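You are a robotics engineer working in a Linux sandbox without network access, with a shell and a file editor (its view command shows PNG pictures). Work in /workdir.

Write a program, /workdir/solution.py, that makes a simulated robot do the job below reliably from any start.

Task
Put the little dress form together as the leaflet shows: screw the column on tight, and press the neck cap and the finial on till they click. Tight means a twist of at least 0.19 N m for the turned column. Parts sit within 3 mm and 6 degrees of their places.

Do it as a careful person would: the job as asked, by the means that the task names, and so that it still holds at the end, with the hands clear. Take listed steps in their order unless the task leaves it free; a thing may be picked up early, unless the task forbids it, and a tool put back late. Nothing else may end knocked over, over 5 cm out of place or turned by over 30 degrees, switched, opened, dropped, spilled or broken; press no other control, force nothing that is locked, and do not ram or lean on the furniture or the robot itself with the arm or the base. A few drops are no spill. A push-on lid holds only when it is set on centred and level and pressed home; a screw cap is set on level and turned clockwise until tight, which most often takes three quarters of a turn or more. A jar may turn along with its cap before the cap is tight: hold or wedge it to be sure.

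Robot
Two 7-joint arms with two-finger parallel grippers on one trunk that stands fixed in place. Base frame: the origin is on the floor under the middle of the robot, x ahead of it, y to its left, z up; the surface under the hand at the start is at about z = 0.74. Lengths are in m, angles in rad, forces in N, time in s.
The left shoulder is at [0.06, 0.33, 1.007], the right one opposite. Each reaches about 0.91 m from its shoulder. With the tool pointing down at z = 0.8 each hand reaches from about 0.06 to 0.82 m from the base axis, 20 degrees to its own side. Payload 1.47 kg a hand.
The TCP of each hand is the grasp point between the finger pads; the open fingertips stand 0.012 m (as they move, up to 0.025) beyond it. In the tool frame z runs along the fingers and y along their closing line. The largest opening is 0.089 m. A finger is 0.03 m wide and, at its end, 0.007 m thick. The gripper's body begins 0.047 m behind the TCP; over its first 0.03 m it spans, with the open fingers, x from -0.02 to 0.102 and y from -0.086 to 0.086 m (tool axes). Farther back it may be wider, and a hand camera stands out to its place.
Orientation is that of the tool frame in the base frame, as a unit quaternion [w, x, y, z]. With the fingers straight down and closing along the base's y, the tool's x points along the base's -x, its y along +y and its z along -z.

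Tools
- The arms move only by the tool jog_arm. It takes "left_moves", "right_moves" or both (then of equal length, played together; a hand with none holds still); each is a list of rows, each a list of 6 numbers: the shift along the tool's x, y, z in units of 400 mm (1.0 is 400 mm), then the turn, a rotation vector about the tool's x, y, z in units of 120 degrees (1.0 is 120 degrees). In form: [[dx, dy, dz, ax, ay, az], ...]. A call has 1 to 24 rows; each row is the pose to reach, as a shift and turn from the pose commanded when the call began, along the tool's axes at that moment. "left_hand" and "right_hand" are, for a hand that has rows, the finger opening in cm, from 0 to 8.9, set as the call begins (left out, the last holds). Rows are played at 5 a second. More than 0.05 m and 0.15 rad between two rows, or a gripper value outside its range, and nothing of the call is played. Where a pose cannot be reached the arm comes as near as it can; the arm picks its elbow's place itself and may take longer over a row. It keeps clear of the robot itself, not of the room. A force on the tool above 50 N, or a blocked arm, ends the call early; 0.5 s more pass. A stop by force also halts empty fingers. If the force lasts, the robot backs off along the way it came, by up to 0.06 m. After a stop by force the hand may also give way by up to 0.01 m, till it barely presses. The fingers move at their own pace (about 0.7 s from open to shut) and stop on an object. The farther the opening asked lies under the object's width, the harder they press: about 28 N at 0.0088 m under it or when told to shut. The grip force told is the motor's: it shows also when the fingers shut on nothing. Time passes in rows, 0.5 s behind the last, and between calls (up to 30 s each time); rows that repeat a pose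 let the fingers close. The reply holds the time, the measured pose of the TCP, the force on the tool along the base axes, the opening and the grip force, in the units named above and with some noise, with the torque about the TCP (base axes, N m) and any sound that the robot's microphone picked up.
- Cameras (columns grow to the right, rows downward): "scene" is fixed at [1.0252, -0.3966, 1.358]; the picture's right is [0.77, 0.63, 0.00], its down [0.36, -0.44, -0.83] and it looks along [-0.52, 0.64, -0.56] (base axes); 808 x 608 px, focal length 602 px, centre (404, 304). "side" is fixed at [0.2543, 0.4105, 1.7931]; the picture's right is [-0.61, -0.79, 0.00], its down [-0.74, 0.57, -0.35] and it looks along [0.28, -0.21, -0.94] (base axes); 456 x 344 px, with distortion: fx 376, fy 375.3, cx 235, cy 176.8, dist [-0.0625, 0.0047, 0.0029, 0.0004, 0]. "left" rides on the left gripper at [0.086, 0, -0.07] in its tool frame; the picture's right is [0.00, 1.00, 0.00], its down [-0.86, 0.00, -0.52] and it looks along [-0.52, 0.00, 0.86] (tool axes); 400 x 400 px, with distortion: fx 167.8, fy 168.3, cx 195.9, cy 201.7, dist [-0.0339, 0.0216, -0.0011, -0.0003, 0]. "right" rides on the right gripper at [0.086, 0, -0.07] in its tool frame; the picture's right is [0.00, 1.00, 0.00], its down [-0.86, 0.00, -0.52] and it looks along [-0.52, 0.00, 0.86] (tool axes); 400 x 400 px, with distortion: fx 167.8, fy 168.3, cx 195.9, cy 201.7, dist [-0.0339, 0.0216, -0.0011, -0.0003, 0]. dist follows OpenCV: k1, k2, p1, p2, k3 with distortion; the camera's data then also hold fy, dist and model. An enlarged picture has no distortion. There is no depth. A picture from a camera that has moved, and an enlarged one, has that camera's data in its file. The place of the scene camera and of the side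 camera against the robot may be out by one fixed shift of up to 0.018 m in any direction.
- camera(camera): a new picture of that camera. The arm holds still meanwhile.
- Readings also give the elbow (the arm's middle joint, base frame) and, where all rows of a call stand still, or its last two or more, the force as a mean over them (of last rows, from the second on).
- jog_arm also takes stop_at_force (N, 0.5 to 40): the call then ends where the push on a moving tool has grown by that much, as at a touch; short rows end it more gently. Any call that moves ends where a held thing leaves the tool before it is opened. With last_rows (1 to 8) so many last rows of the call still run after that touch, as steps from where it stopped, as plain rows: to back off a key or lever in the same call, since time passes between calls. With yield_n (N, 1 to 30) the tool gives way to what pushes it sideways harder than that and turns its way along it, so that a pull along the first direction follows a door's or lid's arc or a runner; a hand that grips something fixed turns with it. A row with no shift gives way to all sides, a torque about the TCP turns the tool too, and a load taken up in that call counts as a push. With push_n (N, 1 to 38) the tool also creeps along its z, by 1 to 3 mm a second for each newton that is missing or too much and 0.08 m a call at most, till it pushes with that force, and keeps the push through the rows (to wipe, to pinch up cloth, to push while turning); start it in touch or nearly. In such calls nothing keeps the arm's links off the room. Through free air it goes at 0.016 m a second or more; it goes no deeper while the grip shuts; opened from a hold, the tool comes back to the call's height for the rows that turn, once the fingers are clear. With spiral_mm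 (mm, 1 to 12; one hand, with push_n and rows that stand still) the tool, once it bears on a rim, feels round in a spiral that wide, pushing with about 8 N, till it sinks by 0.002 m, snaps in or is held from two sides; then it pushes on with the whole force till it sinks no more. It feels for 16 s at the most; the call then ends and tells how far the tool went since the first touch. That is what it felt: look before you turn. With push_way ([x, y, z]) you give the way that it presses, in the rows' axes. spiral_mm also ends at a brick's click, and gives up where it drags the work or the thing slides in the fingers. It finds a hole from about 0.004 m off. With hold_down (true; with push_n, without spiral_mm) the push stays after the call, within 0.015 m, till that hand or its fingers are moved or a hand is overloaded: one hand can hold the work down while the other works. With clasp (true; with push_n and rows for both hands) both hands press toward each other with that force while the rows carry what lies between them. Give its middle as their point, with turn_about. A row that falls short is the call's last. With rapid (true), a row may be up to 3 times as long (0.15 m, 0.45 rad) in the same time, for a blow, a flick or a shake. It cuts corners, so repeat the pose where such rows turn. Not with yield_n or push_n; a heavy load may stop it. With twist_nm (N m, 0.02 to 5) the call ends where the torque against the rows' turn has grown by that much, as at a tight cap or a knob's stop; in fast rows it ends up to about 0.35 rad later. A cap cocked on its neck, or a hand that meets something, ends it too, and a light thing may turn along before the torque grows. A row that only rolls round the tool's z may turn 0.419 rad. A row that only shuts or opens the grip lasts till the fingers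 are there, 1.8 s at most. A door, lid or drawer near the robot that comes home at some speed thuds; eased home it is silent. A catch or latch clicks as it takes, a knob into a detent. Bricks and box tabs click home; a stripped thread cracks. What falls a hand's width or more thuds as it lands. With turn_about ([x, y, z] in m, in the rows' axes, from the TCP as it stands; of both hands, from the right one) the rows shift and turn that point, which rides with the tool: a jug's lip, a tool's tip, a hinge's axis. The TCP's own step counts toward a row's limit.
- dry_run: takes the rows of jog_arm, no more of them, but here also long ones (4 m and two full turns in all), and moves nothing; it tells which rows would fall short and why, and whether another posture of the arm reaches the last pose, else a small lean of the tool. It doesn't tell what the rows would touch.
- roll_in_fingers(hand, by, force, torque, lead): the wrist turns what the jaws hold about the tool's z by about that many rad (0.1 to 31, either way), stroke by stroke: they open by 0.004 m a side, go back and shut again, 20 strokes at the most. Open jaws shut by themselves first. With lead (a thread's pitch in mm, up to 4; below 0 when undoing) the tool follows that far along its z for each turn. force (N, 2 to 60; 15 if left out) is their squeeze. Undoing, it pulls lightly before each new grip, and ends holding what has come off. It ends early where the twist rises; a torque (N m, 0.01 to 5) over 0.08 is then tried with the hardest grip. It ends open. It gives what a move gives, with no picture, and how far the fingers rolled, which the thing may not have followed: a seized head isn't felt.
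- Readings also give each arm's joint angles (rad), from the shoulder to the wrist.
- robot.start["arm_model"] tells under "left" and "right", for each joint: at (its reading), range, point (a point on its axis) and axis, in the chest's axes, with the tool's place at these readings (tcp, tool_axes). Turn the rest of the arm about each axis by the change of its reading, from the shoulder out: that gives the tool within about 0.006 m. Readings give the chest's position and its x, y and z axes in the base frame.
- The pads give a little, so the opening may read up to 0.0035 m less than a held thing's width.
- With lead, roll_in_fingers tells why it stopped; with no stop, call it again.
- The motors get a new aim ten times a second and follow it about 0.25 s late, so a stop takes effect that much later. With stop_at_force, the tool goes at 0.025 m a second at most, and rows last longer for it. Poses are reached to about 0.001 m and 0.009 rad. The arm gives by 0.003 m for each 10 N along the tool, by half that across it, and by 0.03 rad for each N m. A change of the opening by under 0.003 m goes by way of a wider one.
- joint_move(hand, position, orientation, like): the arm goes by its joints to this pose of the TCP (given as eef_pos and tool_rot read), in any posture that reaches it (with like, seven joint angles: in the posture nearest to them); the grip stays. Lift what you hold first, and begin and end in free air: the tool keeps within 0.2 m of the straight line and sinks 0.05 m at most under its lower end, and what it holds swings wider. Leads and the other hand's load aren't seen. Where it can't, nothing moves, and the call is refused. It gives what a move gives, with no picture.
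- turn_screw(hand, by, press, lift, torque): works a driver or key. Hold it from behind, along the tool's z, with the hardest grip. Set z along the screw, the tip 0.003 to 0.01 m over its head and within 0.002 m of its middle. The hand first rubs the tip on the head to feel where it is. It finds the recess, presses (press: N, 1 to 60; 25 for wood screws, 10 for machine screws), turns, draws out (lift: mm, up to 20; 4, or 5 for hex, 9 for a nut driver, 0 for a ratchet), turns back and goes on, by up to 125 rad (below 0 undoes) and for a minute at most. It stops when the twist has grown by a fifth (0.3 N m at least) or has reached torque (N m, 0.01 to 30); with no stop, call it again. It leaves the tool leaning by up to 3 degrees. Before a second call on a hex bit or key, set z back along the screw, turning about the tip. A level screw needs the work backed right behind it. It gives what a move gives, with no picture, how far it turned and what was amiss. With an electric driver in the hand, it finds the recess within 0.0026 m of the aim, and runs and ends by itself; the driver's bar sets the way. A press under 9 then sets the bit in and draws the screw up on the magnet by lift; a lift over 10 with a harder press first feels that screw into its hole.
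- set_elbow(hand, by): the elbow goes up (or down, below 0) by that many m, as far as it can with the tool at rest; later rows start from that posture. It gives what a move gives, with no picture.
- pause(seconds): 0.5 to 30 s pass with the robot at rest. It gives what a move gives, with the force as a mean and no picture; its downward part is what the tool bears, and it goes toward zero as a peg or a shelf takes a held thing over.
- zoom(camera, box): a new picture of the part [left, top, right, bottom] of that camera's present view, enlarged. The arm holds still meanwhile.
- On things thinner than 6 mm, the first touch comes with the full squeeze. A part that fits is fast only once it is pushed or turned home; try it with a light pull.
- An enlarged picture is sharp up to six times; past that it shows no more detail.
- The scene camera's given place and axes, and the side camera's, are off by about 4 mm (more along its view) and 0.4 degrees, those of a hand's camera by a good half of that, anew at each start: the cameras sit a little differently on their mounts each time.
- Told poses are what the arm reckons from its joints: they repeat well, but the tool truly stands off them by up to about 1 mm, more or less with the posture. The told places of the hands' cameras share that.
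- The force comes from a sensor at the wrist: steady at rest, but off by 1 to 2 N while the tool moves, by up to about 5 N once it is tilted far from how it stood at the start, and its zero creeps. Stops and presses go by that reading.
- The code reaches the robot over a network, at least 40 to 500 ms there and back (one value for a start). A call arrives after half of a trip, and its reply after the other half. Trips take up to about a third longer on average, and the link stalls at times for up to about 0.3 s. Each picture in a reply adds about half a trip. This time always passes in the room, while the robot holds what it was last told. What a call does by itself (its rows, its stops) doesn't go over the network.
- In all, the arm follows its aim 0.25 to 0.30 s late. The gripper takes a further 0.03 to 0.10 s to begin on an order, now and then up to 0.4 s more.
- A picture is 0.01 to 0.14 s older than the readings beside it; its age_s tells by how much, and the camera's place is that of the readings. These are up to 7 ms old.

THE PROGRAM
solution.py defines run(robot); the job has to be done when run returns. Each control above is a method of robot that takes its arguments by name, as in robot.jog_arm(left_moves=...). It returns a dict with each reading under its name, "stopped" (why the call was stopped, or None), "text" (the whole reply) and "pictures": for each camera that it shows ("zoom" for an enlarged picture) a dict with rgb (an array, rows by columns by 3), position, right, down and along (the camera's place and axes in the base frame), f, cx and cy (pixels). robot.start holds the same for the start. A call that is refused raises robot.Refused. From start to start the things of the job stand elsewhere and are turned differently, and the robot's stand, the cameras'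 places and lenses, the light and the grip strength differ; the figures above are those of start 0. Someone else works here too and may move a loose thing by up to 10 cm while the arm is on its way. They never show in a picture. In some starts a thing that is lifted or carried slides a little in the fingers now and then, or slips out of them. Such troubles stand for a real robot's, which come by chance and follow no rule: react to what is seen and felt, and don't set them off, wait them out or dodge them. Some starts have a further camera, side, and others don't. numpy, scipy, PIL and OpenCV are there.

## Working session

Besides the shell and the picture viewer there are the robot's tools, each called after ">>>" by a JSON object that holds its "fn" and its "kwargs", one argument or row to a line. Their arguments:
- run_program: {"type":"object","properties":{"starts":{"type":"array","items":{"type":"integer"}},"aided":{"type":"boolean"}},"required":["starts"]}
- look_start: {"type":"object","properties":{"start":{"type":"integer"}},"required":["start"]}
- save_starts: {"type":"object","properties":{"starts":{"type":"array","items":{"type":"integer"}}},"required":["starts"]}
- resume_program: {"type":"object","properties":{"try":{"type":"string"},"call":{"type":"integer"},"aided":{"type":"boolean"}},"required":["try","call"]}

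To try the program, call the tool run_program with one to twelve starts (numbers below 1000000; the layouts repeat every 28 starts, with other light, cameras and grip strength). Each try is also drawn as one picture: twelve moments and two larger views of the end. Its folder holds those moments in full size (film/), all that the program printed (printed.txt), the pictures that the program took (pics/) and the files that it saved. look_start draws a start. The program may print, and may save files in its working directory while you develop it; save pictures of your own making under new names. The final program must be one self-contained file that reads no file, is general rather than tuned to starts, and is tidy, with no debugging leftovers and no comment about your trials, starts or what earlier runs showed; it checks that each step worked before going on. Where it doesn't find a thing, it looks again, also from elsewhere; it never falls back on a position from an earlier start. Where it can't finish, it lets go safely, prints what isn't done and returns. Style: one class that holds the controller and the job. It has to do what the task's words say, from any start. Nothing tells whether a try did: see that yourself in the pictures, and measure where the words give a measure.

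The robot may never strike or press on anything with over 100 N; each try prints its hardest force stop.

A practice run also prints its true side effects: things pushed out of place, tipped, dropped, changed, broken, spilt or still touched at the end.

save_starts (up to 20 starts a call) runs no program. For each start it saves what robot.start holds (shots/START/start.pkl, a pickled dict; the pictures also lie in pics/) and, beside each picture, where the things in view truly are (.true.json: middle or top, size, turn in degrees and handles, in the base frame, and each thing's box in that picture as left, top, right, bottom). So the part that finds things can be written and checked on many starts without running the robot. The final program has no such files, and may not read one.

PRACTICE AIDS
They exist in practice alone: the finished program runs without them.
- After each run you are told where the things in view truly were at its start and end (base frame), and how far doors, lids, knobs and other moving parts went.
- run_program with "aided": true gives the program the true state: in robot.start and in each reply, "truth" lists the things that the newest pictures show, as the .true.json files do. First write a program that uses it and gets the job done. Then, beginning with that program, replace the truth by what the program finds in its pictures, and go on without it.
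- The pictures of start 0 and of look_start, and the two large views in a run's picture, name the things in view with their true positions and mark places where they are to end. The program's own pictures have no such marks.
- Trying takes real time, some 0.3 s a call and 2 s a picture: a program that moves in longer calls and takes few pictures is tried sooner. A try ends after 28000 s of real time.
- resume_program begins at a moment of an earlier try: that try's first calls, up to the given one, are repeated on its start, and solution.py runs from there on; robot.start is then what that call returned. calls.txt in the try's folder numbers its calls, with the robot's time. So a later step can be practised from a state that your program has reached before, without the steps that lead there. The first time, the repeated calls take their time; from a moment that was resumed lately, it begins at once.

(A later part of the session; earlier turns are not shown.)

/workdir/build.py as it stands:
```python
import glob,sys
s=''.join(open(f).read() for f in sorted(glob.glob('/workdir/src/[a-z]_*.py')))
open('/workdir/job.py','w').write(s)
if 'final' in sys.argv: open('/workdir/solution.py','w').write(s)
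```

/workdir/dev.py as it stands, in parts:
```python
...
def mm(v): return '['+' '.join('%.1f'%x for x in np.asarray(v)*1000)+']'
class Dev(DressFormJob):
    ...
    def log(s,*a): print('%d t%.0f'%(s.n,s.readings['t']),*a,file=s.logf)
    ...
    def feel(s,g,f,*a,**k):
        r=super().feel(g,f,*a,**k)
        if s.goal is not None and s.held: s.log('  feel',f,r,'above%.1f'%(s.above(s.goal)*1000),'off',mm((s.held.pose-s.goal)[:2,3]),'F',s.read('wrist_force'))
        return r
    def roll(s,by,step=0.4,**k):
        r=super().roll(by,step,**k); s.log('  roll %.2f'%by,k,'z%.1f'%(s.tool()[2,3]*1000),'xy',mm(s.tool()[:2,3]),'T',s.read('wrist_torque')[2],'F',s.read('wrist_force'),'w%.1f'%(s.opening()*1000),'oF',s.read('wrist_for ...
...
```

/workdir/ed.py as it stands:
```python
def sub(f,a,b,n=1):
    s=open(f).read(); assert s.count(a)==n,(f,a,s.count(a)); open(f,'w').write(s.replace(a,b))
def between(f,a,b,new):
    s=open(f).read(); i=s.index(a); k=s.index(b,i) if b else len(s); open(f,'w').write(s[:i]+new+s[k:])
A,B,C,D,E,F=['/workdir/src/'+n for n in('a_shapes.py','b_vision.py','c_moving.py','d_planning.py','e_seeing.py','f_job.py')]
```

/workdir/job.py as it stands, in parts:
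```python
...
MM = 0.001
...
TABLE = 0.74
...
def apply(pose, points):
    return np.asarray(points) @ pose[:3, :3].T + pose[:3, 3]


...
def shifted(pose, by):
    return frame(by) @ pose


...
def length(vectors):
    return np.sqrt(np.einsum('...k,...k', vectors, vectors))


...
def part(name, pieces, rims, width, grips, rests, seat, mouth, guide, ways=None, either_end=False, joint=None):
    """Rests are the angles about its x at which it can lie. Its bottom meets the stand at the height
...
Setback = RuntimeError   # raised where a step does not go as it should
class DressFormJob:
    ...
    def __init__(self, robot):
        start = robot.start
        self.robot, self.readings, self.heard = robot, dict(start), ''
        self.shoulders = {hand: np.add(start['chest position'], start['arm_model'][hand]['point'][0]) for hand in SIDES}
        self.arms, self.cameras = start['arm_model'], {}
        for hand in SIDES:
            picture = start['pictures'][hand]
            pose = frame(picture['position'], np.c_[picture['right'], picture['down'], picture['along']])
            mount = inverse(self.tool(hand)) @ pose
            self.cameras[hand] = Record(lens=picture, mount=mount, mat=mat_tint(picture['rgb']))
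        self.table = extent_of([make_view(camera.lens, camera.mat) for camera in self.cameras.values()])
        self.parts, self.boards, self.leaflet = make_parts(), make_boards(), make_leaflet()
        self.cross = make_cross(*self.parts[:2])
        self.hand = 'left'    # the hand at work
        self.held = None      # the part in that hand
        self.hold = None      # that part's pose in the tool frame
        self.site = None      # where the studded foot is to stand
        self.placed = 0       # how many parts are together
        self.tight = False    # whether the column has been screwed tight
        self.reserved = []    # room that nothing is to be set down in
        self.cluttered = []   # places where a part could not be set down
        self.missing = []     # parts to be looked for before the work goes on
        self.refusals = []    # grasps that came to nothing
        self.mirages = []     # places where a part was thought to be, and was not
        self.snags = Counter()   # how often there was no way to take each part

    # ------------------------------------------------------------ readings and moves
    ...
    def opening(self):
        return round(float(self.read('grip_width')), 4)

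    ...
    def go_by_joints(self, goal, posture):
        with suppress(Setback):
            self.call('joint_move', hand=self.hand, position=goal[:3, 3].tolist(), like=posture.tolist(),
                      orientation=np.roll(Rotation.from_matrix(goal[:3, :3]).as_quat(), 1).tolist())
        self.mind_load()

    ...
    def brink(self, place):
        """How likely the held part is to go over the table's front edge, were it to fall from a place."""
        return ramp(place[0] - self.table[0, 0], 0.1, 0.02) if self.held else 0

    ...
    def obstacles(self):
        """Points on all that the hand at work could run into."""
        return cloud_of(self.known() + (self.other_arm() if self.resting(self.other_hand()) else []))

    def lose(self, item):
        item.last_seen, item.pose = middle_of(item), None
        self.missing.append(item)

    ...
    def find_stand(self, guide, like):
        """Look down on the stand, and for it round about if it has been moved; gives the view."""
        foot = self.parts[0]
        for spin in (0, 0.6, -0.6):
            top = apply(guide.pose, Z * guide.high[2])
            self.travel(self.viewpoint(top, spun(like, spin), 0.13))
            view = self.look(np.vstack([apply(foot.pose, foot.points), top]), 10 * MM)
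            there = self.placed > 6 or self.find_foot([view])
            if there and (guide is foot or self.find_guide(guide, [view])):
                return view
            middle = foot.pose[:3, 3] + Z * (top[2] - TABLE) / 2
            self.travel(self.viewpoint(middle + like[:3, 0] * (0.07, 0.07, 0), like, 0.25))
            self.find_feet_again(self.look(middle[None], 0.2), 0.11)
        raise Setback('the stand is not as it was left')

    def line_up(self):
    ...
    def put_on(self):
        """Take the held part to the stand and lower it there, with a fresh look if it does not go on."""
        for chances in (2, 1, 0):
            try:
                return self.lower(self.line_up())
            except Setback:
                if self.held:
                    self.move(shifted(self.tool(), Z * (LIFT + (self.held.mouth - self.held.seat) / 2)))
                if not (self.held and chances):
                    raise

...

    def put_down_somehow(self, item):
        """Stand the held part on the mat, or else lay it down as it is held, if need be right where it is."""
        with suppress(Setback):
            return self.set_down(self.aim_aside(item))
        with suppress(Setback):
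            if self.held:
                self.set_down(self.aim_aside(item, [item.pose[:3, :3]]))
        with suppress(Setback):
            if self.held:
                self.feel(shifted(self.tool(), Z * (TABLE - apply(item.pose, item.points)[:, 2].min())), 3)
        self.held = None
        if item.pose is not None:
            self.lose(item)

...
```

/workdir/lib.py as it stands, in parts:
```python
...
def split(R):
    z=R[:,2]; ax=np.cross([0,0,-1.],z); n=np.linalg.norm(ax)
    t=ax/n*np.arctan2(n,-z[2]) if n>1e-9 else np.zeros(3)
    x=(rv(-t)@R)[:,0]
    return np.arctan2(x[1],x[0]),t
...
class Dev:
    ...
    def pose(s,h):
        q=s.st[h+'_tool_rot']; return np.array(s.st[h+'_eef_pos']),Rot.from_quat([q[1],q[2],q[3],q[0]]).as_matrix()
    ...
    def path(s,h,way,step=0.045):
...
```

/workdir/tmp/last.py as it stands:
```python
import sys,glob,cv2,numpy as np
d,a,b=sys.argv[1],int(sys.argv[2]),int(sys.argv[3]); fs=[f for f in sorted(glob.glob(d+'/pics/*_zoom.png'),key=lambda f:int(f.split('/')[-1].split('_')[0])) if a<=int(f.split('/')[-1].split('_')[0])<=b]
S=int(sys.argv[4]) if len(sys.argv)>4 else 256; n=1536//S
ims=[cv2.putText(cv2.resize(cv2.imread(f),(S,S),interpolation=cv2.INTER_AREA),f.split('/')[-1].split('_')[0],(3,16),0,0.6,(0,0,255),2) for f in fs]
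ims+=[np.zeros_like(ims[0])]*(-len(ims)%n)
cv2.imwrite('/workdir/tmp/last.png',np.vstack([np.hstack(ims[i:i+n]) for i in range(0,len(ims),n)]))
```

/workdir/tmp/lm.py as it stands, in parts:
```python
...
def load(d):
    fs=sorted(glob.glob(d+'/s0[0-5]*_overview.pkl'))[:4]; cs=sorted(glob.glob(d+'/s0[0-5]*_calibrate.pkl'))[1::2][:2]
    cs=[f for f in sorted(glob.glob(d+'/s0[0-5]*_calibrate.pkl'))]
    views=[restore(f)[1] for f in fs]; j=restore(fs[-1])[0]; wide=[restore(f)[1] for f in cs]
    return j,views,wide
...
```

>>> {"fn": "run_program", "kwargs": {
  "starts": [148,149,150,151,152,153,154,155,156,157]
}}

```text
start 148: the program ran to its end; ended at 1984 s after 1136 calls; force stops 0; side effects: none; picture: runs/047_start148/film.png
truly, at the start (base frame, m): studded foot middle [0.562, -0.095, 0.761], turned 137.0 degrees; cross foot middle [0.544, 0.204, 0.756], turned 73.0 degrees; brass rosette middle [0.695, 0.299, 0.744], turned -171.0 degrees; steel pole middle [0.722, 0.231, 0.794], turned -90.0 degrees; brass sleeve middle [0.669, -0.011, 0.751], turned 42.0 degrees; linen torso middle [0.5, -0.221, 0.769], turned -97.0 degrees; turned column middle [0.723, 0.003, 0.766], turned -173.0 degrees; neck cap middle [0.757, -0.289, 0.75], turned 92.0 degrees; brass finial middle [0.567, -0.3, 0.755], turned 69.0 degrees; torso board middle [0.67, -0.305, 0.75], turned -90.0 degrees; stand parts board middle [0.66, 0.165, 0.755], turned -90.0 degrees
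truly, at the end (base frame, m): studded foot middle [0.565, -0.094, 0.761], turned 138.0 degrees; cross foot middle [0.564, -0.094, 0.751], turned -132.0 degrees; brass rosette middle [0.564, -0.094, 0.767], turned 65.0 degrees; steel pole middle [0.564, -0.093, 0.846], turned -124.0 degrees; brass sleeve middle [0.564, -0.094, 0.835], turned 58.0 degrees; linen torso middle [0.564, -0.093, 0.921], turned -95.0 degrees; turned column middle [0.565, -0.094, 0.798], turned -179.0 degrees; neck cap middle [0.579, -0.468, 0.75], turned -12.0 degrees; brass finial middle [0.561, -0.309, 0.748], turned 104.0 degrees
Setback: the fingers did not close on the turned column as they should.
Setback: the turned column is not where it was seen.
Setback: the neck cap slipped out of the fingers.
Setback: the right hand did not get there: out of reach.
Setback: the stand is not as it was left.
Setback: the stand is not as it was left.
Setback: the neck cap slipped out of the fingers.
Setback: the stand is not as it was left.
Setback: the stand is not as it was left.
Setback: the stand is not as it was left.
Not done: neck cap, brass finial.

start 149: the program ran to its end; ended at 774 s after 430 calls; force stops 0; side effects: none; picture: runs/047_start149/film.png
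truly, at the start (base frame, m): studded foot middle [0.569, -0.149, 0.761], turned 10.0 degrees; cross foot middle [0.429, 0.135, 0.756], turned 58.0 degrees; brass rosette middle [0.5, 0.013, 0.744], turned -104.0 degrees; steel pole middle [0.622, 0.231, 0.794], turned -90.0 degrees; brass sleeve middle [0.633, 0.017, 0.751], turned -50.0 degrees; linen torso middle [0.698, -0.047, 0.815], turned 4.0 degrees; turned column middle [0.675, 0.314, 0.766], turned 155.0 degrees; neck cap middle [0.61, -0.088, 0.75], turned -82.0 degrees; brass finial middle [0.516, -0.257, 0.763], turned 180.0 degrees; stand parts board middle [0.56, 0.165, 0.755], turned -90.0 degrees; torso board middle [0.531, -0.318, 0.75], turned -121.0 degrees
truly, at the end (base frame, m): studded foot middle [0.492, -0.111, 0.761], turned 27.0 degrees; cross foot middle [0.492, -0.111, 0.751], turned -61.0 degrees; brass rosette middle [0.492, -0.111, 0.767], turned -128.0 degrees; steel pole middle [0.492, -0.111, 0.846], turned -128.0 degrees; brass sleeve middle [0.492, -0.111, 0.835], turned -6.0 degrees; linen torso middle [0.492, -0.112, 0.921], turned 27.0 degrees; turned column middle [0.492, -0.111, 0.798], turned 85.0 degrees; neck cap middle [0.492, -0.111, 0.996], turned -48.0 degrees; brass finial middle [0.492, -0.111, 1.014], turned -156.0 degrees
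The dress form is together.

start 150: the program ran to its end; ended at 765 s after 423 calls; force stops 0; side effects: none; picture: runs/047_start150/film.png
truly, at the start (base frame, m): studded foot middle [0.519, -0.05, 0.761], turned -9.0 degrees; cross foot middle [0.723, -0.191, 0.751], turned -179.0 degrees; brass rosette middle [0.466, -0.151, 0.744], turned 88.0 degrees; steel pole middle [0.595, 0.223, 0.794], turned -62.0 degrees; brass sleeve middle [0.754, 0.116, 0.751], turned -4.0 degrees; linen torso middle [0.657, -0.277, 0.823], turned -142.0 degrees; turned column middle [0.452, 0.064, 0.753], turned -61.0 degrees; neck cap middle [0.482, -0.224, 0.75], turned 151.0 degrees; brass finial middle [0.519, -0.291, 0.755], turned 60.0 degrees; stand parts board middle [0.571, 0.136, 0.755], turned -62.0 degrees; torso board middle [0.621, -0.338, 0.75], turned -89.0 degrees
truly, at the end (base frame, m): studded foot middle [0.576, -0.07, 0.761], turned -123.0 degrees; cross foot middle [0.576, -0.07, 0.751], turned 150.0 degrees; brass rosette middle [0.576, -0.069, 0.767], turned 96.0 degrees; steel pole middle [0.576, -0.069, 0.846], turned -99.0 degrees; brass sleeve middle [0.576, -0.069, 0.835], turned -28.0 degrees; linen torso middle [0.575, -0.069, 0.921], turned -122.0 degrees; turned column middle [0.576, -0.07, 0.798], turned -63.0 degrees; neck cap middle [0.575, -0.069, 0.996], turned 172.0 degrees; brass finial middle [0.575, -0.069, 1.014], turned 79.0 degrees
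The dress form is together.

start 151: the program ran to its end; ended at 747 s after 404 calls; force stops 0; side effects: none; picture: runs/047_start151/film.png
truly, at the start (base frame, m): studded foot middle [0.465, -0.085, 0.761], turned 100.0 degrees; cross foot middle [0.595, 0.044, 0.751], turned 25.0 degrees; brass rosette middle [0.432, 0.303, 0.744], turned 43.0 degrees; steel pole middle [0.658, 0.29, 0.794], turned -97.0 degrees; brass sleeve middle [0.685, 0.217, 0.759], turned -136.0 degrees; linen torso middle [0.681, -0.378, 0.815], turned -54.0 degrees; turned column middle [0.591, 0.251, 0.774], turned -42.0 degrees; neck cap middle [0.646, -0.049, 0.75], turned 51.0 degrees; brass finial middle [0.472, -0.366, 0.755], turned -134.0 degrees; torso board middle [0.57, -0.255, 0.75], turned -90.0 degrees; stand parts board middle [0.589, 0.232, 0.755], turned -97.0 degrees
truly, at the end (base frame, m): studded foot middle [0.471, 0.036, 0.761], turned -152.0 degrees; cross foot middle [0.471, 0.036, 0.751], turned -60.0 degrees; brass rosette middle [0.471, 0.036, 0.767], turned -5.0 degrees; steel pole middle [0.472, 0.036, 0.846], turned -122.0 degrees; brass sleeve middle [0.472, 0.036, 0.835], turned -156.0 degrees; linen torso middle [0.473, 0.035, 0.921], turned 29.0 degrees; turned column middle [0.471, 0.036, 0.798], turned -79.0 degrees; neck cap middle [0.472, 0.035, 0.996], turned 77.0 degrees; brass finial middle [0.472, 0.035, 1.014], turned -82.0 degrees
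The dress form is together.

start 152: the program ran to its end; ended at 778 s after 455 calls; force stops 0; side effects: none; picture: runs/047_start152/film.png
truly, at the start (base frame, m): studded foot middle [0.636, -0.002, 0.761], turned -95.0 degrees; cross foot middle [0.813, 0.016, 0.751], turned 27.0 degrees; brass rosette middle [0.696, 0.364, 0.744], turned -70.0 degrees; steel pole middle [0.711, 0.283, 0.794], turned -88.0 degrees; brass sleeve middle [0.51, -0.008, 0.751], turned -51.0 degrees; linen torso middle [0.634, -0.35, 0.823], turned 1.0 degrees; turned column middle [0.691, -0.132, 0.766], turned 95.0 degrees; neck cap middle [0.72, -0.33, 0.75], turned -138.0 degrees; brass finial middle [0.783, -0.174, 0.755], turned 80.0 degrees; torso board middle [0.649, -0.267, 0.75], turned -97.0 degrees; stand parts board middle [0.651, 0.216, 0.755], turned -88.0 degrees
truly, at the end (base frame, m): studded foot middle [0.593, -0.053, 0.761], turned 14.0 degrees; cross foot middle [0.593, -0.053, 0.751], turned 105.0 degrees; brass rosette middle [0.593, -0.054, 0.767], turned -157.0 degrees; steel pole middle [0.594, -0.053, 0.846], turned -113.0 degrees; brass sleeve middle [0.594, -0.053, 0.835], turned -21.0 degrees; linen torso middle [0.594, -0.053, 0.921], turned 15.0 degrees; turned column middle [0.593, -0.053, 0.798], turned 95.0 degrees; neck cap middle [0.594, -0.053, 0.996], turned -97.0 degrees; brass finial middle [0.594, -0.053, 1.014], turned 105.0 degrees
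Setback: the brass rosette is not where it was seen.
The dress form is together.

start 153: the program ran to its end; ended at 987 s after 491 calls; force stops 0; side effects: none; picture: runs/047_start153/film.png
truly, at the start (base frame, m): studded foot middle [0.546, 0.113, 0.761], turned -48.0 degrees; cross foot middle [0.7, 0.417, 0.751], turned -89.0 degrees; brass rosette middle [0.724, 0.147, 0.744], turned 142.0 degrees; steel pole middle [0.633, 0.387, 0.794], turned -90.0 degrees; brass sleeve middle [0.663, 0.054, 0.751], turned -73.0 degrees; linen torso middle [0.661, -0.088, 0.823], turned 92.0 degrees; turned column middle [0.479, 0.451, 0.766], turned -1.0 degrees; neck cap middle [0.755, -0.08, 0.75], turned 5.0 degrees; brass finial middle [0.603, -0.148, 0.763], turned 80.0 degrees; stand parts board middle [0.57, 0.321, 0.755], turned -90.0 degrees; torso board middle [0.626, -0.154, 0.75], turned -92.0 degrees
truly, at the end (base frame, m): studded foot middle [0.542, 0.023, 0.761], turned -121.0 degrees; cross foot middle [0.542, 0.022, 0.751], turned -30.0 degrees; brass rosette middle [0.542, 0.023, 0.767], turned 86.0 degrees; steel pole middle [0.542, 0.023, 0.846], turned -136.0 degrees; brass sleeve middle [0.542, 0.023, 0.835], turned -70.0 degrees; linen torso middle [0.542, 0.023, 0.921], turned 60.0 degrees; turned column middle [0.542, 0.023, 0.798], turned -65.0 degrees; neck cap middle [0.542, 0.023, 0.996], turned 17.0 degrees; brass finial middle [0.542, 0.023, 1.014], turned 93.0 degrees
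Setback: the brass rosette slipped out of the fingers.
Setback: the steel pole slipped out of the fingers.
Setback: the steel pole is not where it was seen.
The dress form is together.

start 154: the program ran to its end; ended at 852 s after 482 calls; force stops 0; side effects: none; picture: runs/047_start154/film.png
truly, at the start (base frame, m): studded foot middle [0.652, 0.096, 0.761], turned -145.0 degrees; cross foot middle [0.553, 0.323, 0.756], turned 52.0 degrees; brass rosette middle [0.773, 0.319, 0.752], turned 23.0 degrees; steel pole middle [0.759, 0.417, 0.794], turned -91.0 degrees; brass sleeve middle [0.554, 0.23, 0.751], turned -37.0 degrees; linen torso middle [0.624, -0.116, 0.823], turned -132.0 degrees; turned column middle [0.692, 0.213, 0.766], turned -44.0 degrees; neck cap middle [0.537, -0.142, 0.75], turned 137.0 degrees; brass finial middle [0.779, -0.104, 0.755], turned 14.0 degrees; torso board middle [0.673, -0.147, 0.75], turned -90.0 degrees
truly, at the end (base frame, m): studded foot middle [0.561, 0.028, 0.761], turned -139.0 degrees; cross foot middle [0.561, 0.028, 0.751], turned -46.0 degrees; brass rosette middle [0.562, 0.027, 0.767], turned 29.0 degrees; steel pole middle [0.561, 0.027, 0.846], turned -129.0 degrees; brass sleeve middle [0.561, 0.027, 0.835], turned -49.0 degrees; linen torso middle [0.561, 0.027, 0.921], turned -140.0 degrees; turned column middle [0.561, 0.028, 0.798], turned -86.0 degrees; neck cap middle [0.561, 0.027, 0.996], turned 153.0 degrees; brass finial middle [0.561, 0.027, 1.014], turned 23.0 degrees
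Setback: the turned column slipped out of the fingers.
The dress form is together.

start 155: the program ran to its end; ended at 793 s after 482 calls; force stops 0; side effects: none; picture: runs/047_start155/film.png
truly, at the start (base frame, m): studded foot middle [0.626, 0.073, 0.761], turned 1.0 degrees; cross foot middle [0.666, 0.423, 0.756], turned -108.0 degrees; brass rosette middle [0.596, -0.063, 0.744], turned 129.0 degrees; steel pole middle [0.672, 0.331, 0.794], turned -90.0 degrees; brass sleeve middle [0.685, 0.281, 0.759], turned 102.0 degrees; linen torso middle [0.481, -0.153, 0.815], turned 54.0 degrees; turned column middle [0.558, 0.442, 0.766], turned -35.0 degrees; neck cap middle [0.533, 0.019, 0.75], turned -34.0 degrees; brass finial middle [0.748, -0.014, 0.755], turned 29.0 degrees; stand parts board middle [0.61, 0.265, 0.755], turned -90.0 degrees; torso board middle [0.62, -0.205, 0.75], turned -90.0 degrees
truly, at the end (base frame, m): studded foot middle [0.632, 0.099, 0.761], turned 44.0 degrees; cross foot middle [0.632, 0.099, 0.751], turned 134.0 degrees; brass rosette middle [0.631, 0.098, 0.767], turned 160.0 degrees; steel pole middle [0.632, 0.098, 0.846], turned -112.0 degrees; brass sleeve middle [0.632, 0.098, 0.835], turned 65.0 degrees; linen torso middle [0.632, 0.098, 0.921], turned -137.0 degrees; turned column middle [0.632, 0.099, 0.798], turned -79.0 degrees; neck cap middle [0.633, 0.097, 0.996], turned -28.0 degrees; brass finial middle [0.633, 0.097, 1.014], turned 40.0 degrees
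Setback: the linen torso is not where it was seen.
The dress form is together.

start 156: the program ran to its end; ended at 706 s after 414 calls; force stops 0; side effects: none; picture: runs/047_start156/film.png
truly, at the start (base frame, m): studded foot middle [0.527, -0.055, 0.761], turned -145.0 degrees; cross foot middle [0.418, 0.066, 0.751], turned 100.0 degrees; brass rosette middle [0.415, 0.262, 0.744], turned -12.0 degrees; steel pole middle [0.628, 0.325, 0.794], turned -89.0 degrees; brass sleeve middle [0.503, 0.176, 0.759], turned -1.0 degrees; linen torso middle [0.794, -0.116, 0.815], turned 157.0 degrees; turned column middle [0.628, 0.167, 0.774], turned 74.0 degrees; neck cap middle [0.558, -0.175, 0.758], turned 103.0 degrees; brass finial middle [0.623, -0.349, 0.755], turned 20.0 degrees; torso board middle [0.563, -0.212, 0.75], turned -89.0 degrees; stand parts board middle [0.566, 0.258, 0.755], turned -89.0 degrees; leaflet middle [0.822, 0.347, 0.873], turned -90.0 degrees
truly, at the end (base frame, m): studded foot middle [0.525, -0.028, 0.761], turned -152.0 degrees; cross foot middle [0.525, -0.028, 0.751], turned 120.0 degrees; brass rosette middle [0.525, -0.028, 0.767], turned -64.0 degrees; steel pole middle [0.526, -0.028, 0.846], turned -141.0 degrees; brass sleeve middle [0.526, -0.028, 0.835], turned -30.0 degrees; linen torso middle [0.526, -0.028, 0.921], turned -153.0 degrees; turned column middle [0.525, -0.028, 0.798], turned 35.0 degrees; neck cap middle [0.526, -0.028, 0.996], turned 114.0 degrees; brass finial middle [0.526, -0.028, 1.014], turned 49.0 degrees
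The dress form is together.

start 157: the program ran to its end; ended at 898 s after 528 calls; force stops 0; side effects: none; picture: runs/047_start157/film.png
truly, at the start (base frame, m): studded foot middle [0.549, -0.019, 0.761], turned 153.0 degrees; cross foot middle [0.524, 0.347, 0.756], turned 61.0 degrees; brass rosette middle [0.577, 0.196, 0.752], turned -51.0 degrees; steel pole middle [0.652, 0.275, 0.794], turned -87.0 degrees; brass sleeve middle [0.733, 0.217, 0.751], turned -168.0 degrees; linen torso middle [0.803, 0.004, 0.815], turned 135.0 degrees; turned column middle [0.705, -0.077, 0.766], turned 18.0 degrees; neck cap middle [0.494, -0.334, 0.75], turned -105.0 degrees; brass finial middle [0.766, -0.211, 0.755], turned 2.0 degrees; stand parts board middle [0.593, 0.206, 0.755], turned -87.0 degrees; torso board middle [0.625, -0.235, 0.75], turned -91.0 degrees
truly, at the end (base frame, m): studded foot middle [0.549, -0.019, 0.761], turned 151.0 degrees; cross foot middle [0.549, -0.019, 0.751], turned 63.0 degrees; brass rosette middle [0.549, -0.019, 0.767], turned -62.0 degrees; steel pole middle [0.549, -0.02, 0.846], turned -115.0 degrees; brass sleeve middle [0.55, -0.02, 0.835], turned 172.0 degrees; linen torso middle [0.55, -0.019, 0.921], turned 150.0 degrees; turned column middle [0.549, -0.019, 0.798], turned 6.0 degrees; neck cap middle [0.55, -0.02, 0.996], turned -69.0 degrees; brass finial middle [0.55, -0.02, 1.014], turned 12.0 degrees
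Setback: the fingers did not close on the brass finial as they should.
Setback: the brass finial is not where it was seen.
Setback: the brass finial cannot be put there as it is held.
The dress form is together.
```

```bash
cd /workdir; python - <<'EOF'
import json,glob
# picture numbers and camera places, to find the torso and cap stages
out=[]
for f in sorted(glob.glob('/workdir/runs/047_start148/pics/*_zoom.json'),key=lambda f:int(f.split('/')[-1].split('_')[0])):
    n=int(f.split('/')[-1].split('_')[0]); d=json.load(open(f))
    if 330<=n<=720: out.append('%d:%.2f,%.2f,%.2f'%(n,*d['position']))
print(' '.join(out))
EOF
```

```text
330:0.56,-0.09,0.95 334:0.62,-0.15,0.97 341:0.62,-0.16,0.98 345:0.67,-0.01,0.89 349:0.72,-0.05,0.89 359:0.73,-0.05,0.88 362:0.56,-0.09,1.02 367:0.61,-0.15,1.02 376:0.61,-0.14,0.98 383:0.50,-0.22,0.93 387:0.41,-0.17,0.92 398:0.43,-0.18,0.92 405:0.61,-0.61,0.93 415:0.58,-0.49,1.02 418:0.56,-0.51,0.89 428:0.56,-0.51,0.87 431:0.62,-0.54,0.87 440:0.61,-0.54,0.93 443:0.48,-0.55,0.91 453:0.51,-0.55,0.91 459:0.66,-0.44,0.94 469:0.61,-0.54,1.02 472:0.72,-0.39,0.84 482:0.71,-0.40,0.83 486:0.59,-0.56,1.03 496:0.61,-0.57,1.02 499:0.68,-0.62,1.02 507:0.68,-0.62,1.00 511:0.56,-0.10,1.02 517:0.63,-0.04,1.14 524:0.63,-0.04,1.12 527:0.75,-0.29,0.89 530:0.83,-0.28,0.89 540:0.83,-0.28,0.88 550:0.57,-0.22,1.02 553:0.62,-0.27,0.90 556:0.71,-0.27,0.89 559:0.62,-0.28,0.89 563:0.61,-0.19,0.89 566:0.62,-0.27,0.90 571:0.56,-0.28,0.90 579:0.59,-0.27,0.91 586:0.71,-0.47,0.83 595:0.59,-0.47,0.90 599:0.53,-0.46,0.90 610:0.57,-0.46,0.91 653:0.50,-0.29,1.02 657:0.59,-0.32,0.89 660:0.53,-0.36,0.88 669:0.53,-0.36,0.87 674:0.56,-0.10,1.12 677:0.59,-0.06,1.19 681:0.56,-0.10,1.12 684:0.60,-0.06,1.19 688:0.56,-0.09,1.12 691:0.60,-0.06,1.19 696:0.56,-0.10,1.13 699:0.60,-0.06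,1.19 703:0.56,-0.10,1.12 706:0.60,-0.06,1.19 711:0.56,-0.10,1.12 714:0.60,-0.06,1.19 719:0.56,-0.10,1.13
```

View /workdir/runs/047_start148/film.png

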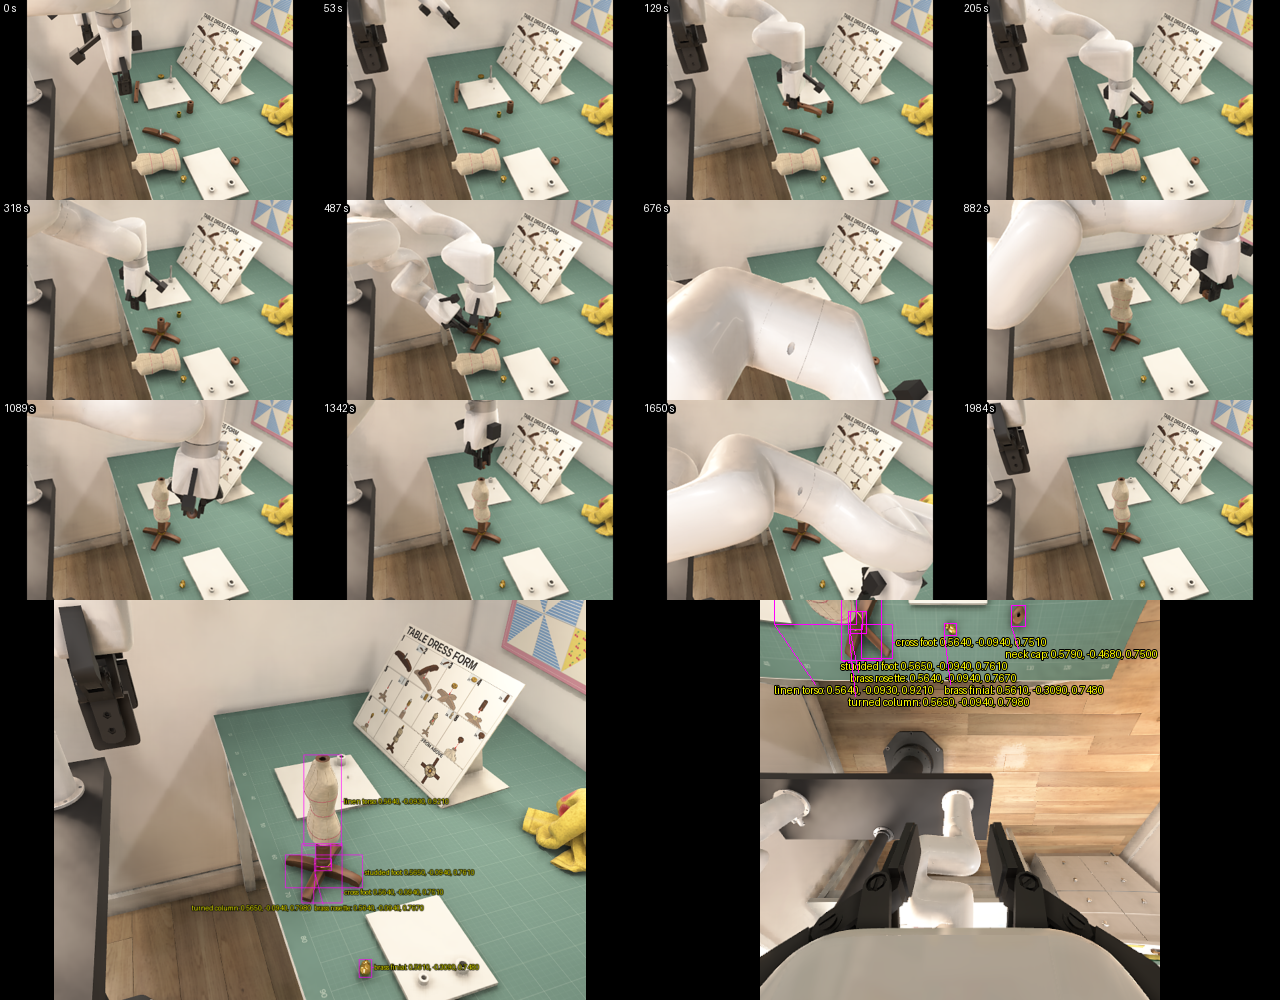

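```bash
cd /workdir && python tmp/last.py runs/047_start148 515 680 256; awk '$2>880 && $2<1130 {printf "%s:%s:%s ",$1,$2,substr($4,1,4)}' runs/047_start148/calls.txt; python - <<'EOF'
import json
for n in (586,595,599,610,653,657,660,669,674): print(n,json.load(open(f'/workdir/runs/047_start148/pics/{n}_zoom.json')))
EOF
```

```text
491:882.0:jog_ 492:885.3:jog_ 493:886.4:jog_ 494:889.0:jog_ 495:890.3:jog_ 496:892.0:paus 497:895.6:jog_ 498:897.7:jog_ 499:897.9:zoom 500:901.2:jog_ 501:902.9:jog_ 502:903.1:zoom 503:905.5:jog_ 504:906.9:jog_ 505:907.0:zoom 506:909.1:jog_ 507:912.6:jog_ 508:912.8:zoom 509:914.8:join 510:916.5:jog_ 511:917.8:jog_ 512:918.0:zoom 513:920.3:jog_ 514:924.0:jog_ 515:924.2:zoom 516:928.0:jog_ 517:929.5:join 518:930.8:jog_ 519:931.0:zoom 520:932.6:jog_ 521:934.0:jog_ 522:935.3:jog_ 523:937.6:jog_ 524:939.0:jog_ 525:940.7:jog_ 526:942.4:jog_ 527:942.6:zoom 528:944.1:jog_ 529:945.7:jog_ 530:947.3:jog_ 531:948.9:jog_ 532:951.0:jog_ 533:953.1:jog_ 534:953.3:zoom 535:954.8:jog_ 536:956.1:jog_ 537:957.4:jog_ 538:960.8:jog_ 539:962.0:jog_ 540:963.7:jog_ 541:965.5:jog_ 542:967.2:jog_ 543:967.4:zoom 544:971.3:jog_ 545:973.3:join 546:974.7:jog_ 547:974.8:zoom 548:976.4:jog_ 549:977.8:jog_ 550:979.1:jog_ 551:981.2:jog_ 552:982.6:jog_ 553:983.9:jog_ 554:985.2:jog_ 555:986.4:jog_ 556:988.1:jog_ 557:988.3:zoom 558:990.4:jog_ 559:991.9:jog_ 560:993.5:jog_ 561:994.8:jog_ 562:996.3:jog_ 563:998.1:jog_ 564:999.8:jog_ 565:1001.5:jog_ 566:1003.2:jog_ 567:1005.1:jog_ 568:1006.8:jog_ 569:1008.6:jog_ 570:1010.3:jog_ 571:1011.7:jog_ 572:1012.6:jog_ 573:1014.7:jog_ 574:1016.0:jog_ 575:1021.6:jog_ 576:1027.1:jog_ 577:1032.6:jog_ 578:1038.2:jog_ 579:1043.2:jog_ 580:1044.4:jog_ 581:1046.7:jog_ 582:1048.3:jog_ 583:1049.9:paus 584:1051.6:jog_ 585:1056.0:join 586:1057.4:jog_ 587:1060.7:jog_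 588:1060.9:zoom 589:1066.4:jog_ 590:1067.7:join 591:1069.4:jog_ 592:1069.6:zoom 593:1072.1:jog_ 594:1073.4:jog_ 595:1073.6:zoom 596:1075.2:jog_ 597:1076.6:jog_ 598:1078.9:jog_ 599:1080.2:jog_ 600:1081.6:jog_ 601:1082.9:jog_ 602:1084.6:jog_ 603:1086.3:jog_ 604:1086.5:zoom 605:1089.2:jog_ 606:1094.3:jog_ 607:1097.5:jog_ 608:1097.6:zoom 609:1099.4:jog_ 610:1101.8:jog_ 611:1101.9:zoom 612:1104.8:jog_ 613:1106.1:jog_ 614:1108.0:jog_ 615:1108.2:zoom 616:1110.0:jog_ 617:1112.9:jog_ 618:1113.1:zoom 619:1115.5:jog_ 620:1116.8:jog_ 621:1119.0:jog_ 622:1119.1:zoom 623:1121.0:jog_ 624:1123.1:jog_ 625:1123.3:zoom 626:1125.0:jog_ 627:1127.5:jog_ 628:1129.0:jog_ 586 {'position': [0.7127, -0.4728, 0.826], 'right': [-0.0014, -1.0, -0.0029], 'down': [-0.6334, -0.0013, 0.7738], 'along': [-0.7738, 0.003, -0.6334], 'f': 978.5, 'cx': 211.0, 'cy': -77.3, 'age_s': 0.085}
595 {'position': [0.5931, -0.4706, 0.9032], 'right': [0.0035, -1.0, -0.0006], 'down': [-0.8567, -0.0034, 0.5158], 'along': [-0.5158, -0.0013, -0.8567], 'f': 488.1, 'cx': 199.4, 'cy': 497.0, 'age_s': 0.088}
599 {'position': [0.5305, -0.4595, 0.9014], 'right': [-0.0213, -0.9997, 0.0021], 'down': [-0.8765, 0.0177, -0.4811], 'along': [0.4811, -0.012, -0.8767], 'f': 983.3, 'cx': 205.3, 'cy': 127.5, 'age_s': 0.089}
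610 {'position': [0.5651, -0.4611, 0.9076], 'right': [-0.0297, -0.9995, -0.0044], 'down': [-0.8708, 0.0281, -0.4908], 'along': [0.4906, -0.0108, -0.8713], 'f': 978.5, 'cx': 211.0, 'cy': -59.5, 'age_s': 0.081}
653 {'position': [0.5013, -0.29, 1.0179], 'right': [0.0957, -0.9954, 0.0037], 'down': [-0.9852, -0.0942, 0.1433], 'along': [-0.1423, -0.0174, -0.9897], 'f': 285.7, 'cx': 199.6, 'cy': 333.5, 'age_s': 0.103}
657 {'position': [0.5863, -0.319, 0.8897], 'right': [-0.9045, 0.3828, -0.1881], 'down': [0.1965, 0.7654, 0.6129], 'along': [0.3786, 0.5173, -0.7675], 'f': 473.2, 'cx': 22.2, 'cy': 434.7, 'age_s': 0.104}
660 {'position': [0.5342, -0.3571, 0.8835], 'right': [-0.8373, 0.5468, 0.0019], 'down': [0.4638, 0.7083, 0.5322], 'along': [0.2896, 0.4465, -0.8466], 'f': 983.3, 'cx': 211.1, 'cy': 186.3, 'age_s': 0.086}
669 {'position': [0.5331, -0.3566, 0.8693], 'right': [-0.8326, 0.5539, 0.0021], 'down': [0.4698, 0.7042, 0.5324], 'along': [0.2933, 0.4443, -0.8465], 'f': 980.9, 'cx': 211.1, 'cy': 4.3, 'age_s': 0.078}
674 {'position': [0.5624, -0.0998, 1.1243], 'right': [0.9619, -0.1213, 0.245], 'down': [-0.1795, -0.9563, 0.2308], 'along': [0.2062, -0.2661, -0.9416], 'f': 896.9, 'cx': 452.9, 'cy': 434.6, 'age_s': 0.085}
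```

View /workdir/tmp/last.png

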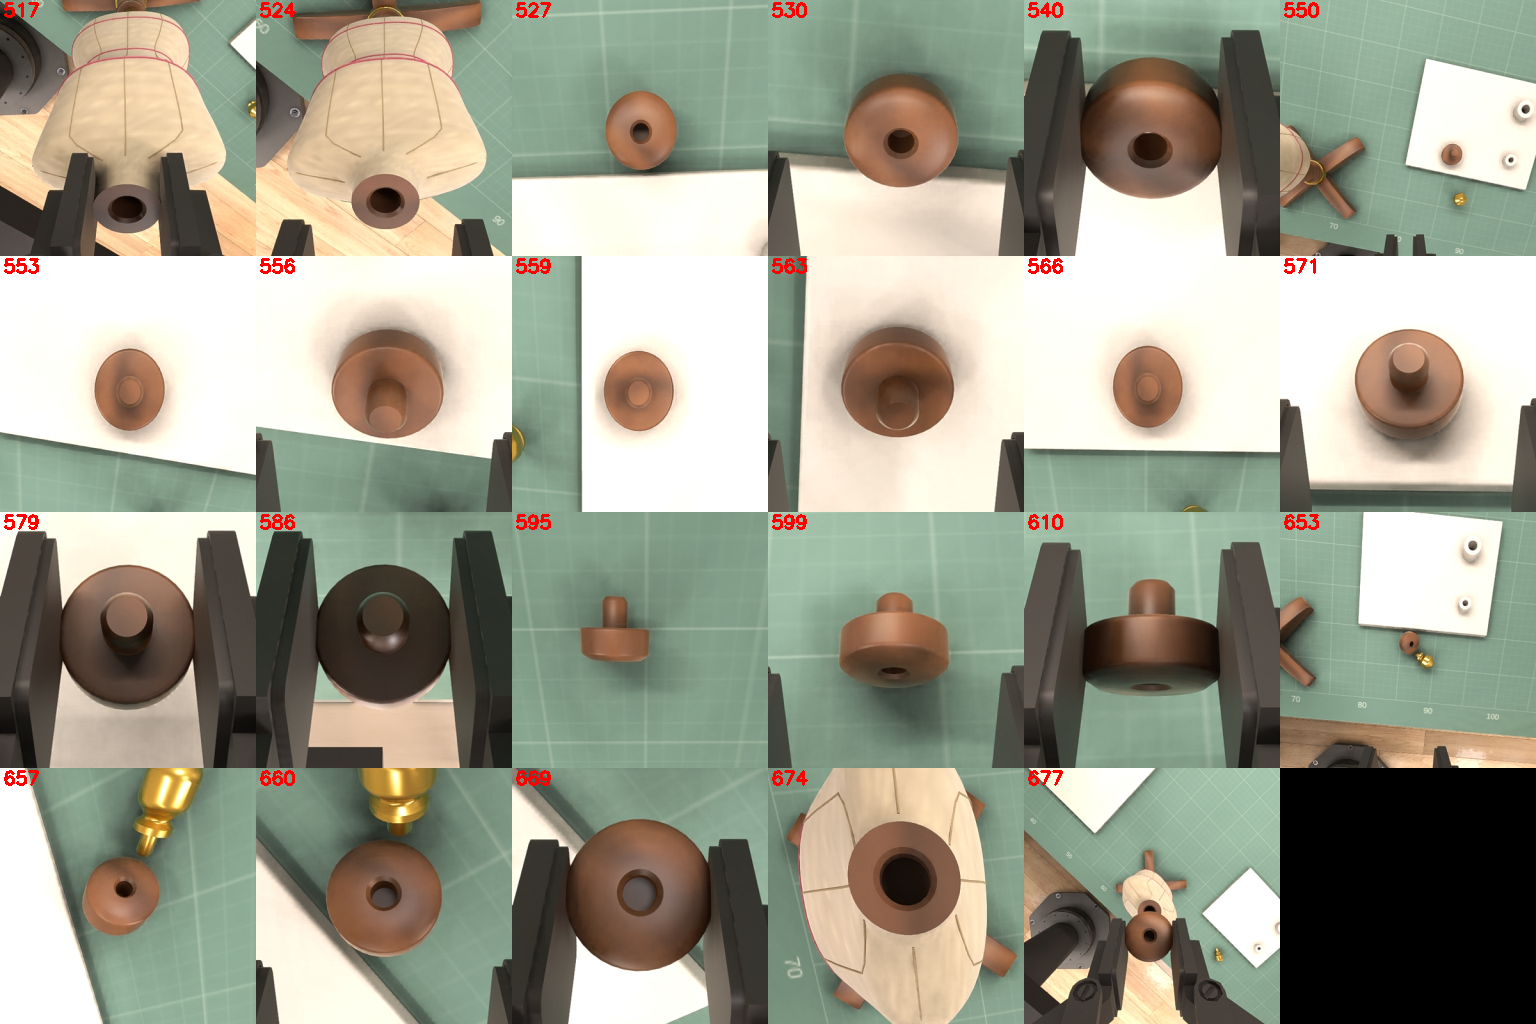

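```bash
cd /workdir && export OMP_NUM_THREADS=1 OPENBLAS_NUM_THREADS=1 && cat > tmp/e57.py <<'EOF'
import sys; sys.path.insert(0,'/workdir')
from ed import *
sub(F,'''        raise Setback('the stand is not as it was left')
''','''        self.doubt(guide)
        raise Setback('the stand is not as it was left')

    def doubt(self, item):
        """If the part that went on last is loose and keeps failing to show there, it is looked for and put on anew."""
        self.snags[item.name] += 1
        loose = not item.joint or item.joint == 'thread' and not self.tight
        if self.placed > 1 and item is self.parts[self.placed - 1] and loose and self.snags[item.name] % 3 == 0:
            self.placed -= 1
            self.lose(item)
''')
sub(F,'''                if not (self.held and chances):
''','''                if not (self.held is self.parts[self.placed] and chances):
''')
sub(F,'''    def put_down_somehow(self, item):
        """Stand the held part on the mat, or else lay it down as it is held, if need be right where it is."""
''','''    def step_aside(self, item):
        """Shift the hand, without turning it, to where there is room to go down with the held part."""
        tool, points = self.tool(), self.obstacles()
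        drop = Z * (TABLE + 15 * MM - apply(item.pose, item.points)[:, 2].min())

        def worth(shift):
            way = [shifted(tool, shift * min(k, 1) + drop * max(k - 1, 0)) for k in np.linspace(0.25, 2, 8)]
            room = self.room(self.hand, way, self.opening(), points, self.hold)
            return room - 0.1 * length(shift) - 0.03 * self.brink(item.pose[:3, 3] + shift)

        shifts = [X * x + Y * y for x, y in product((0, -0.05, 0.05, -0.1, 0.1, -0.16, 0.16), repeat=2)]
        self.feel(shifted(tool, max(shifts, key=worth)), 6, step=5 * MM)

    def put_down_somehow(self, item):
        """Stand the held part on the mat, or else lay it down as it is held, if need be close to where it is."""
''')
sub(F,'''        with suppress(Setback):
            if self.held:
                self.feel(shifted(self.tool(), Z * (TABLE''','''        with suppress(Setback):
            if self.held:
                self.step_aside(item)
                self.feel(shifted(self.tool(), Z * (TABLE''')
sub(C,'''        self.snags = Counter()   # how often there was no way to take each part
''','''        self.snags = Counter()   # how often each part could not be taken, or did not show on the stand
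''')
EOF
python tmp/e57.py && python build.py && cat > solution.py <<'EOF'
import sys; sys.path.insert(0,'/workdir')
from dev import *
class Test(Dev):
    twisted=False; blocks=2
    def let_go(s,item):
        if item is s.parts[6] and s.placed==6 and not s.twisted and item.pose[2,3]>0.82:
            s.held=None; s.roll(0.9,0.1); s.twisted='now'
        super().let_go(item)
    def check_seated(s,item):
        if s.twisted=='now': s.twisted=True
        else: super().check_seated(item)
    def set_down(s,aim):
        if s.twisted and s.blocks and s.held is s.parts[7]:
            s.blocks-=1; raise Setback('test')
        super().set_down(aim)
    def step_aside(s,item):
        a=s.tool(); t=time.process_time(); super().step_aside(item); s.log('aside',mm(a[:3,3]),mm(s.tool()[:3,3]),'cpu%.1f'%(time.process_time()-t))
def run(robot):
    import dev; dev.run(robot,Test)
EOF
```

```text
(no output)
```

>>> {"fn": "run_program", "kwargs": {
  "starts": [149],
  "aided": true
}}

```text
start 149: the program ran to its end; ended at 1100 s after 605 calls; force stops 0; side effects: none; picture: runs/048_start149/film.png
truly, at the start (base frame, m): studded foot middle [0.569, -0.149, 0.761], turned 10.0 degrees; cross foot middle [0.429, 0.135, 0.756], turned 58.0 degrees; brass rosette middle [0.5, 0.013, 0.744], turned -104.0 degrees; steel pole middle [0.622, 0.231, 0.794], turned -90.0 degrees; brass sleeve middle [0.633, 0.017, 0.751], turned -50.0 degrees; linen torso middle [0.698, -0.047, 0.815], turned 4.0 degrees; turned column middle [0.675, 0.314, 0.766], turned 155.0 degrees; neck cap middle [0.61, -0.088, 0.75], turned -82.0 degrees; brass finial middle [0.516, -0.257, 0.763], turned 180.0 degrees; stand parts board middle [0.56, 0.165, 0.755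], turned -90.0 degrees; torso board middle [0.531, -0.318, 0.75], turned -121.0 degrees
truly, at the end (base frame, m): studded foot middle [0.485, -0.098, 0.761], turned 25.0 degrees; cross foot middle [0.485, -0.098, 0.751], turned -63.0 degrees; brass rosette middle [0.484, -0.098, 0.767], turned -107.0 degrees; steel pole middle [0.485, -0.098, 0.846], turned -151.0 degrees; brass sleeve middle [0.485, -0.098, 0.835], turned -101.0 degrees; linen torso middle [0.485, -0.098, 0.921], turned 24.0 degrees; turned column middle [0.485, -0.098, 0.798], turned 87.0 degrees; neck cap middle [0.484, -0.098, 0.996], turned -68.0 degrees; brass finial middle [0.484, -0.098, 1.014], turned -155.0 degrees
placed 9 setbacks ['the stand has shifted', 'the stand is not as it was left']
```

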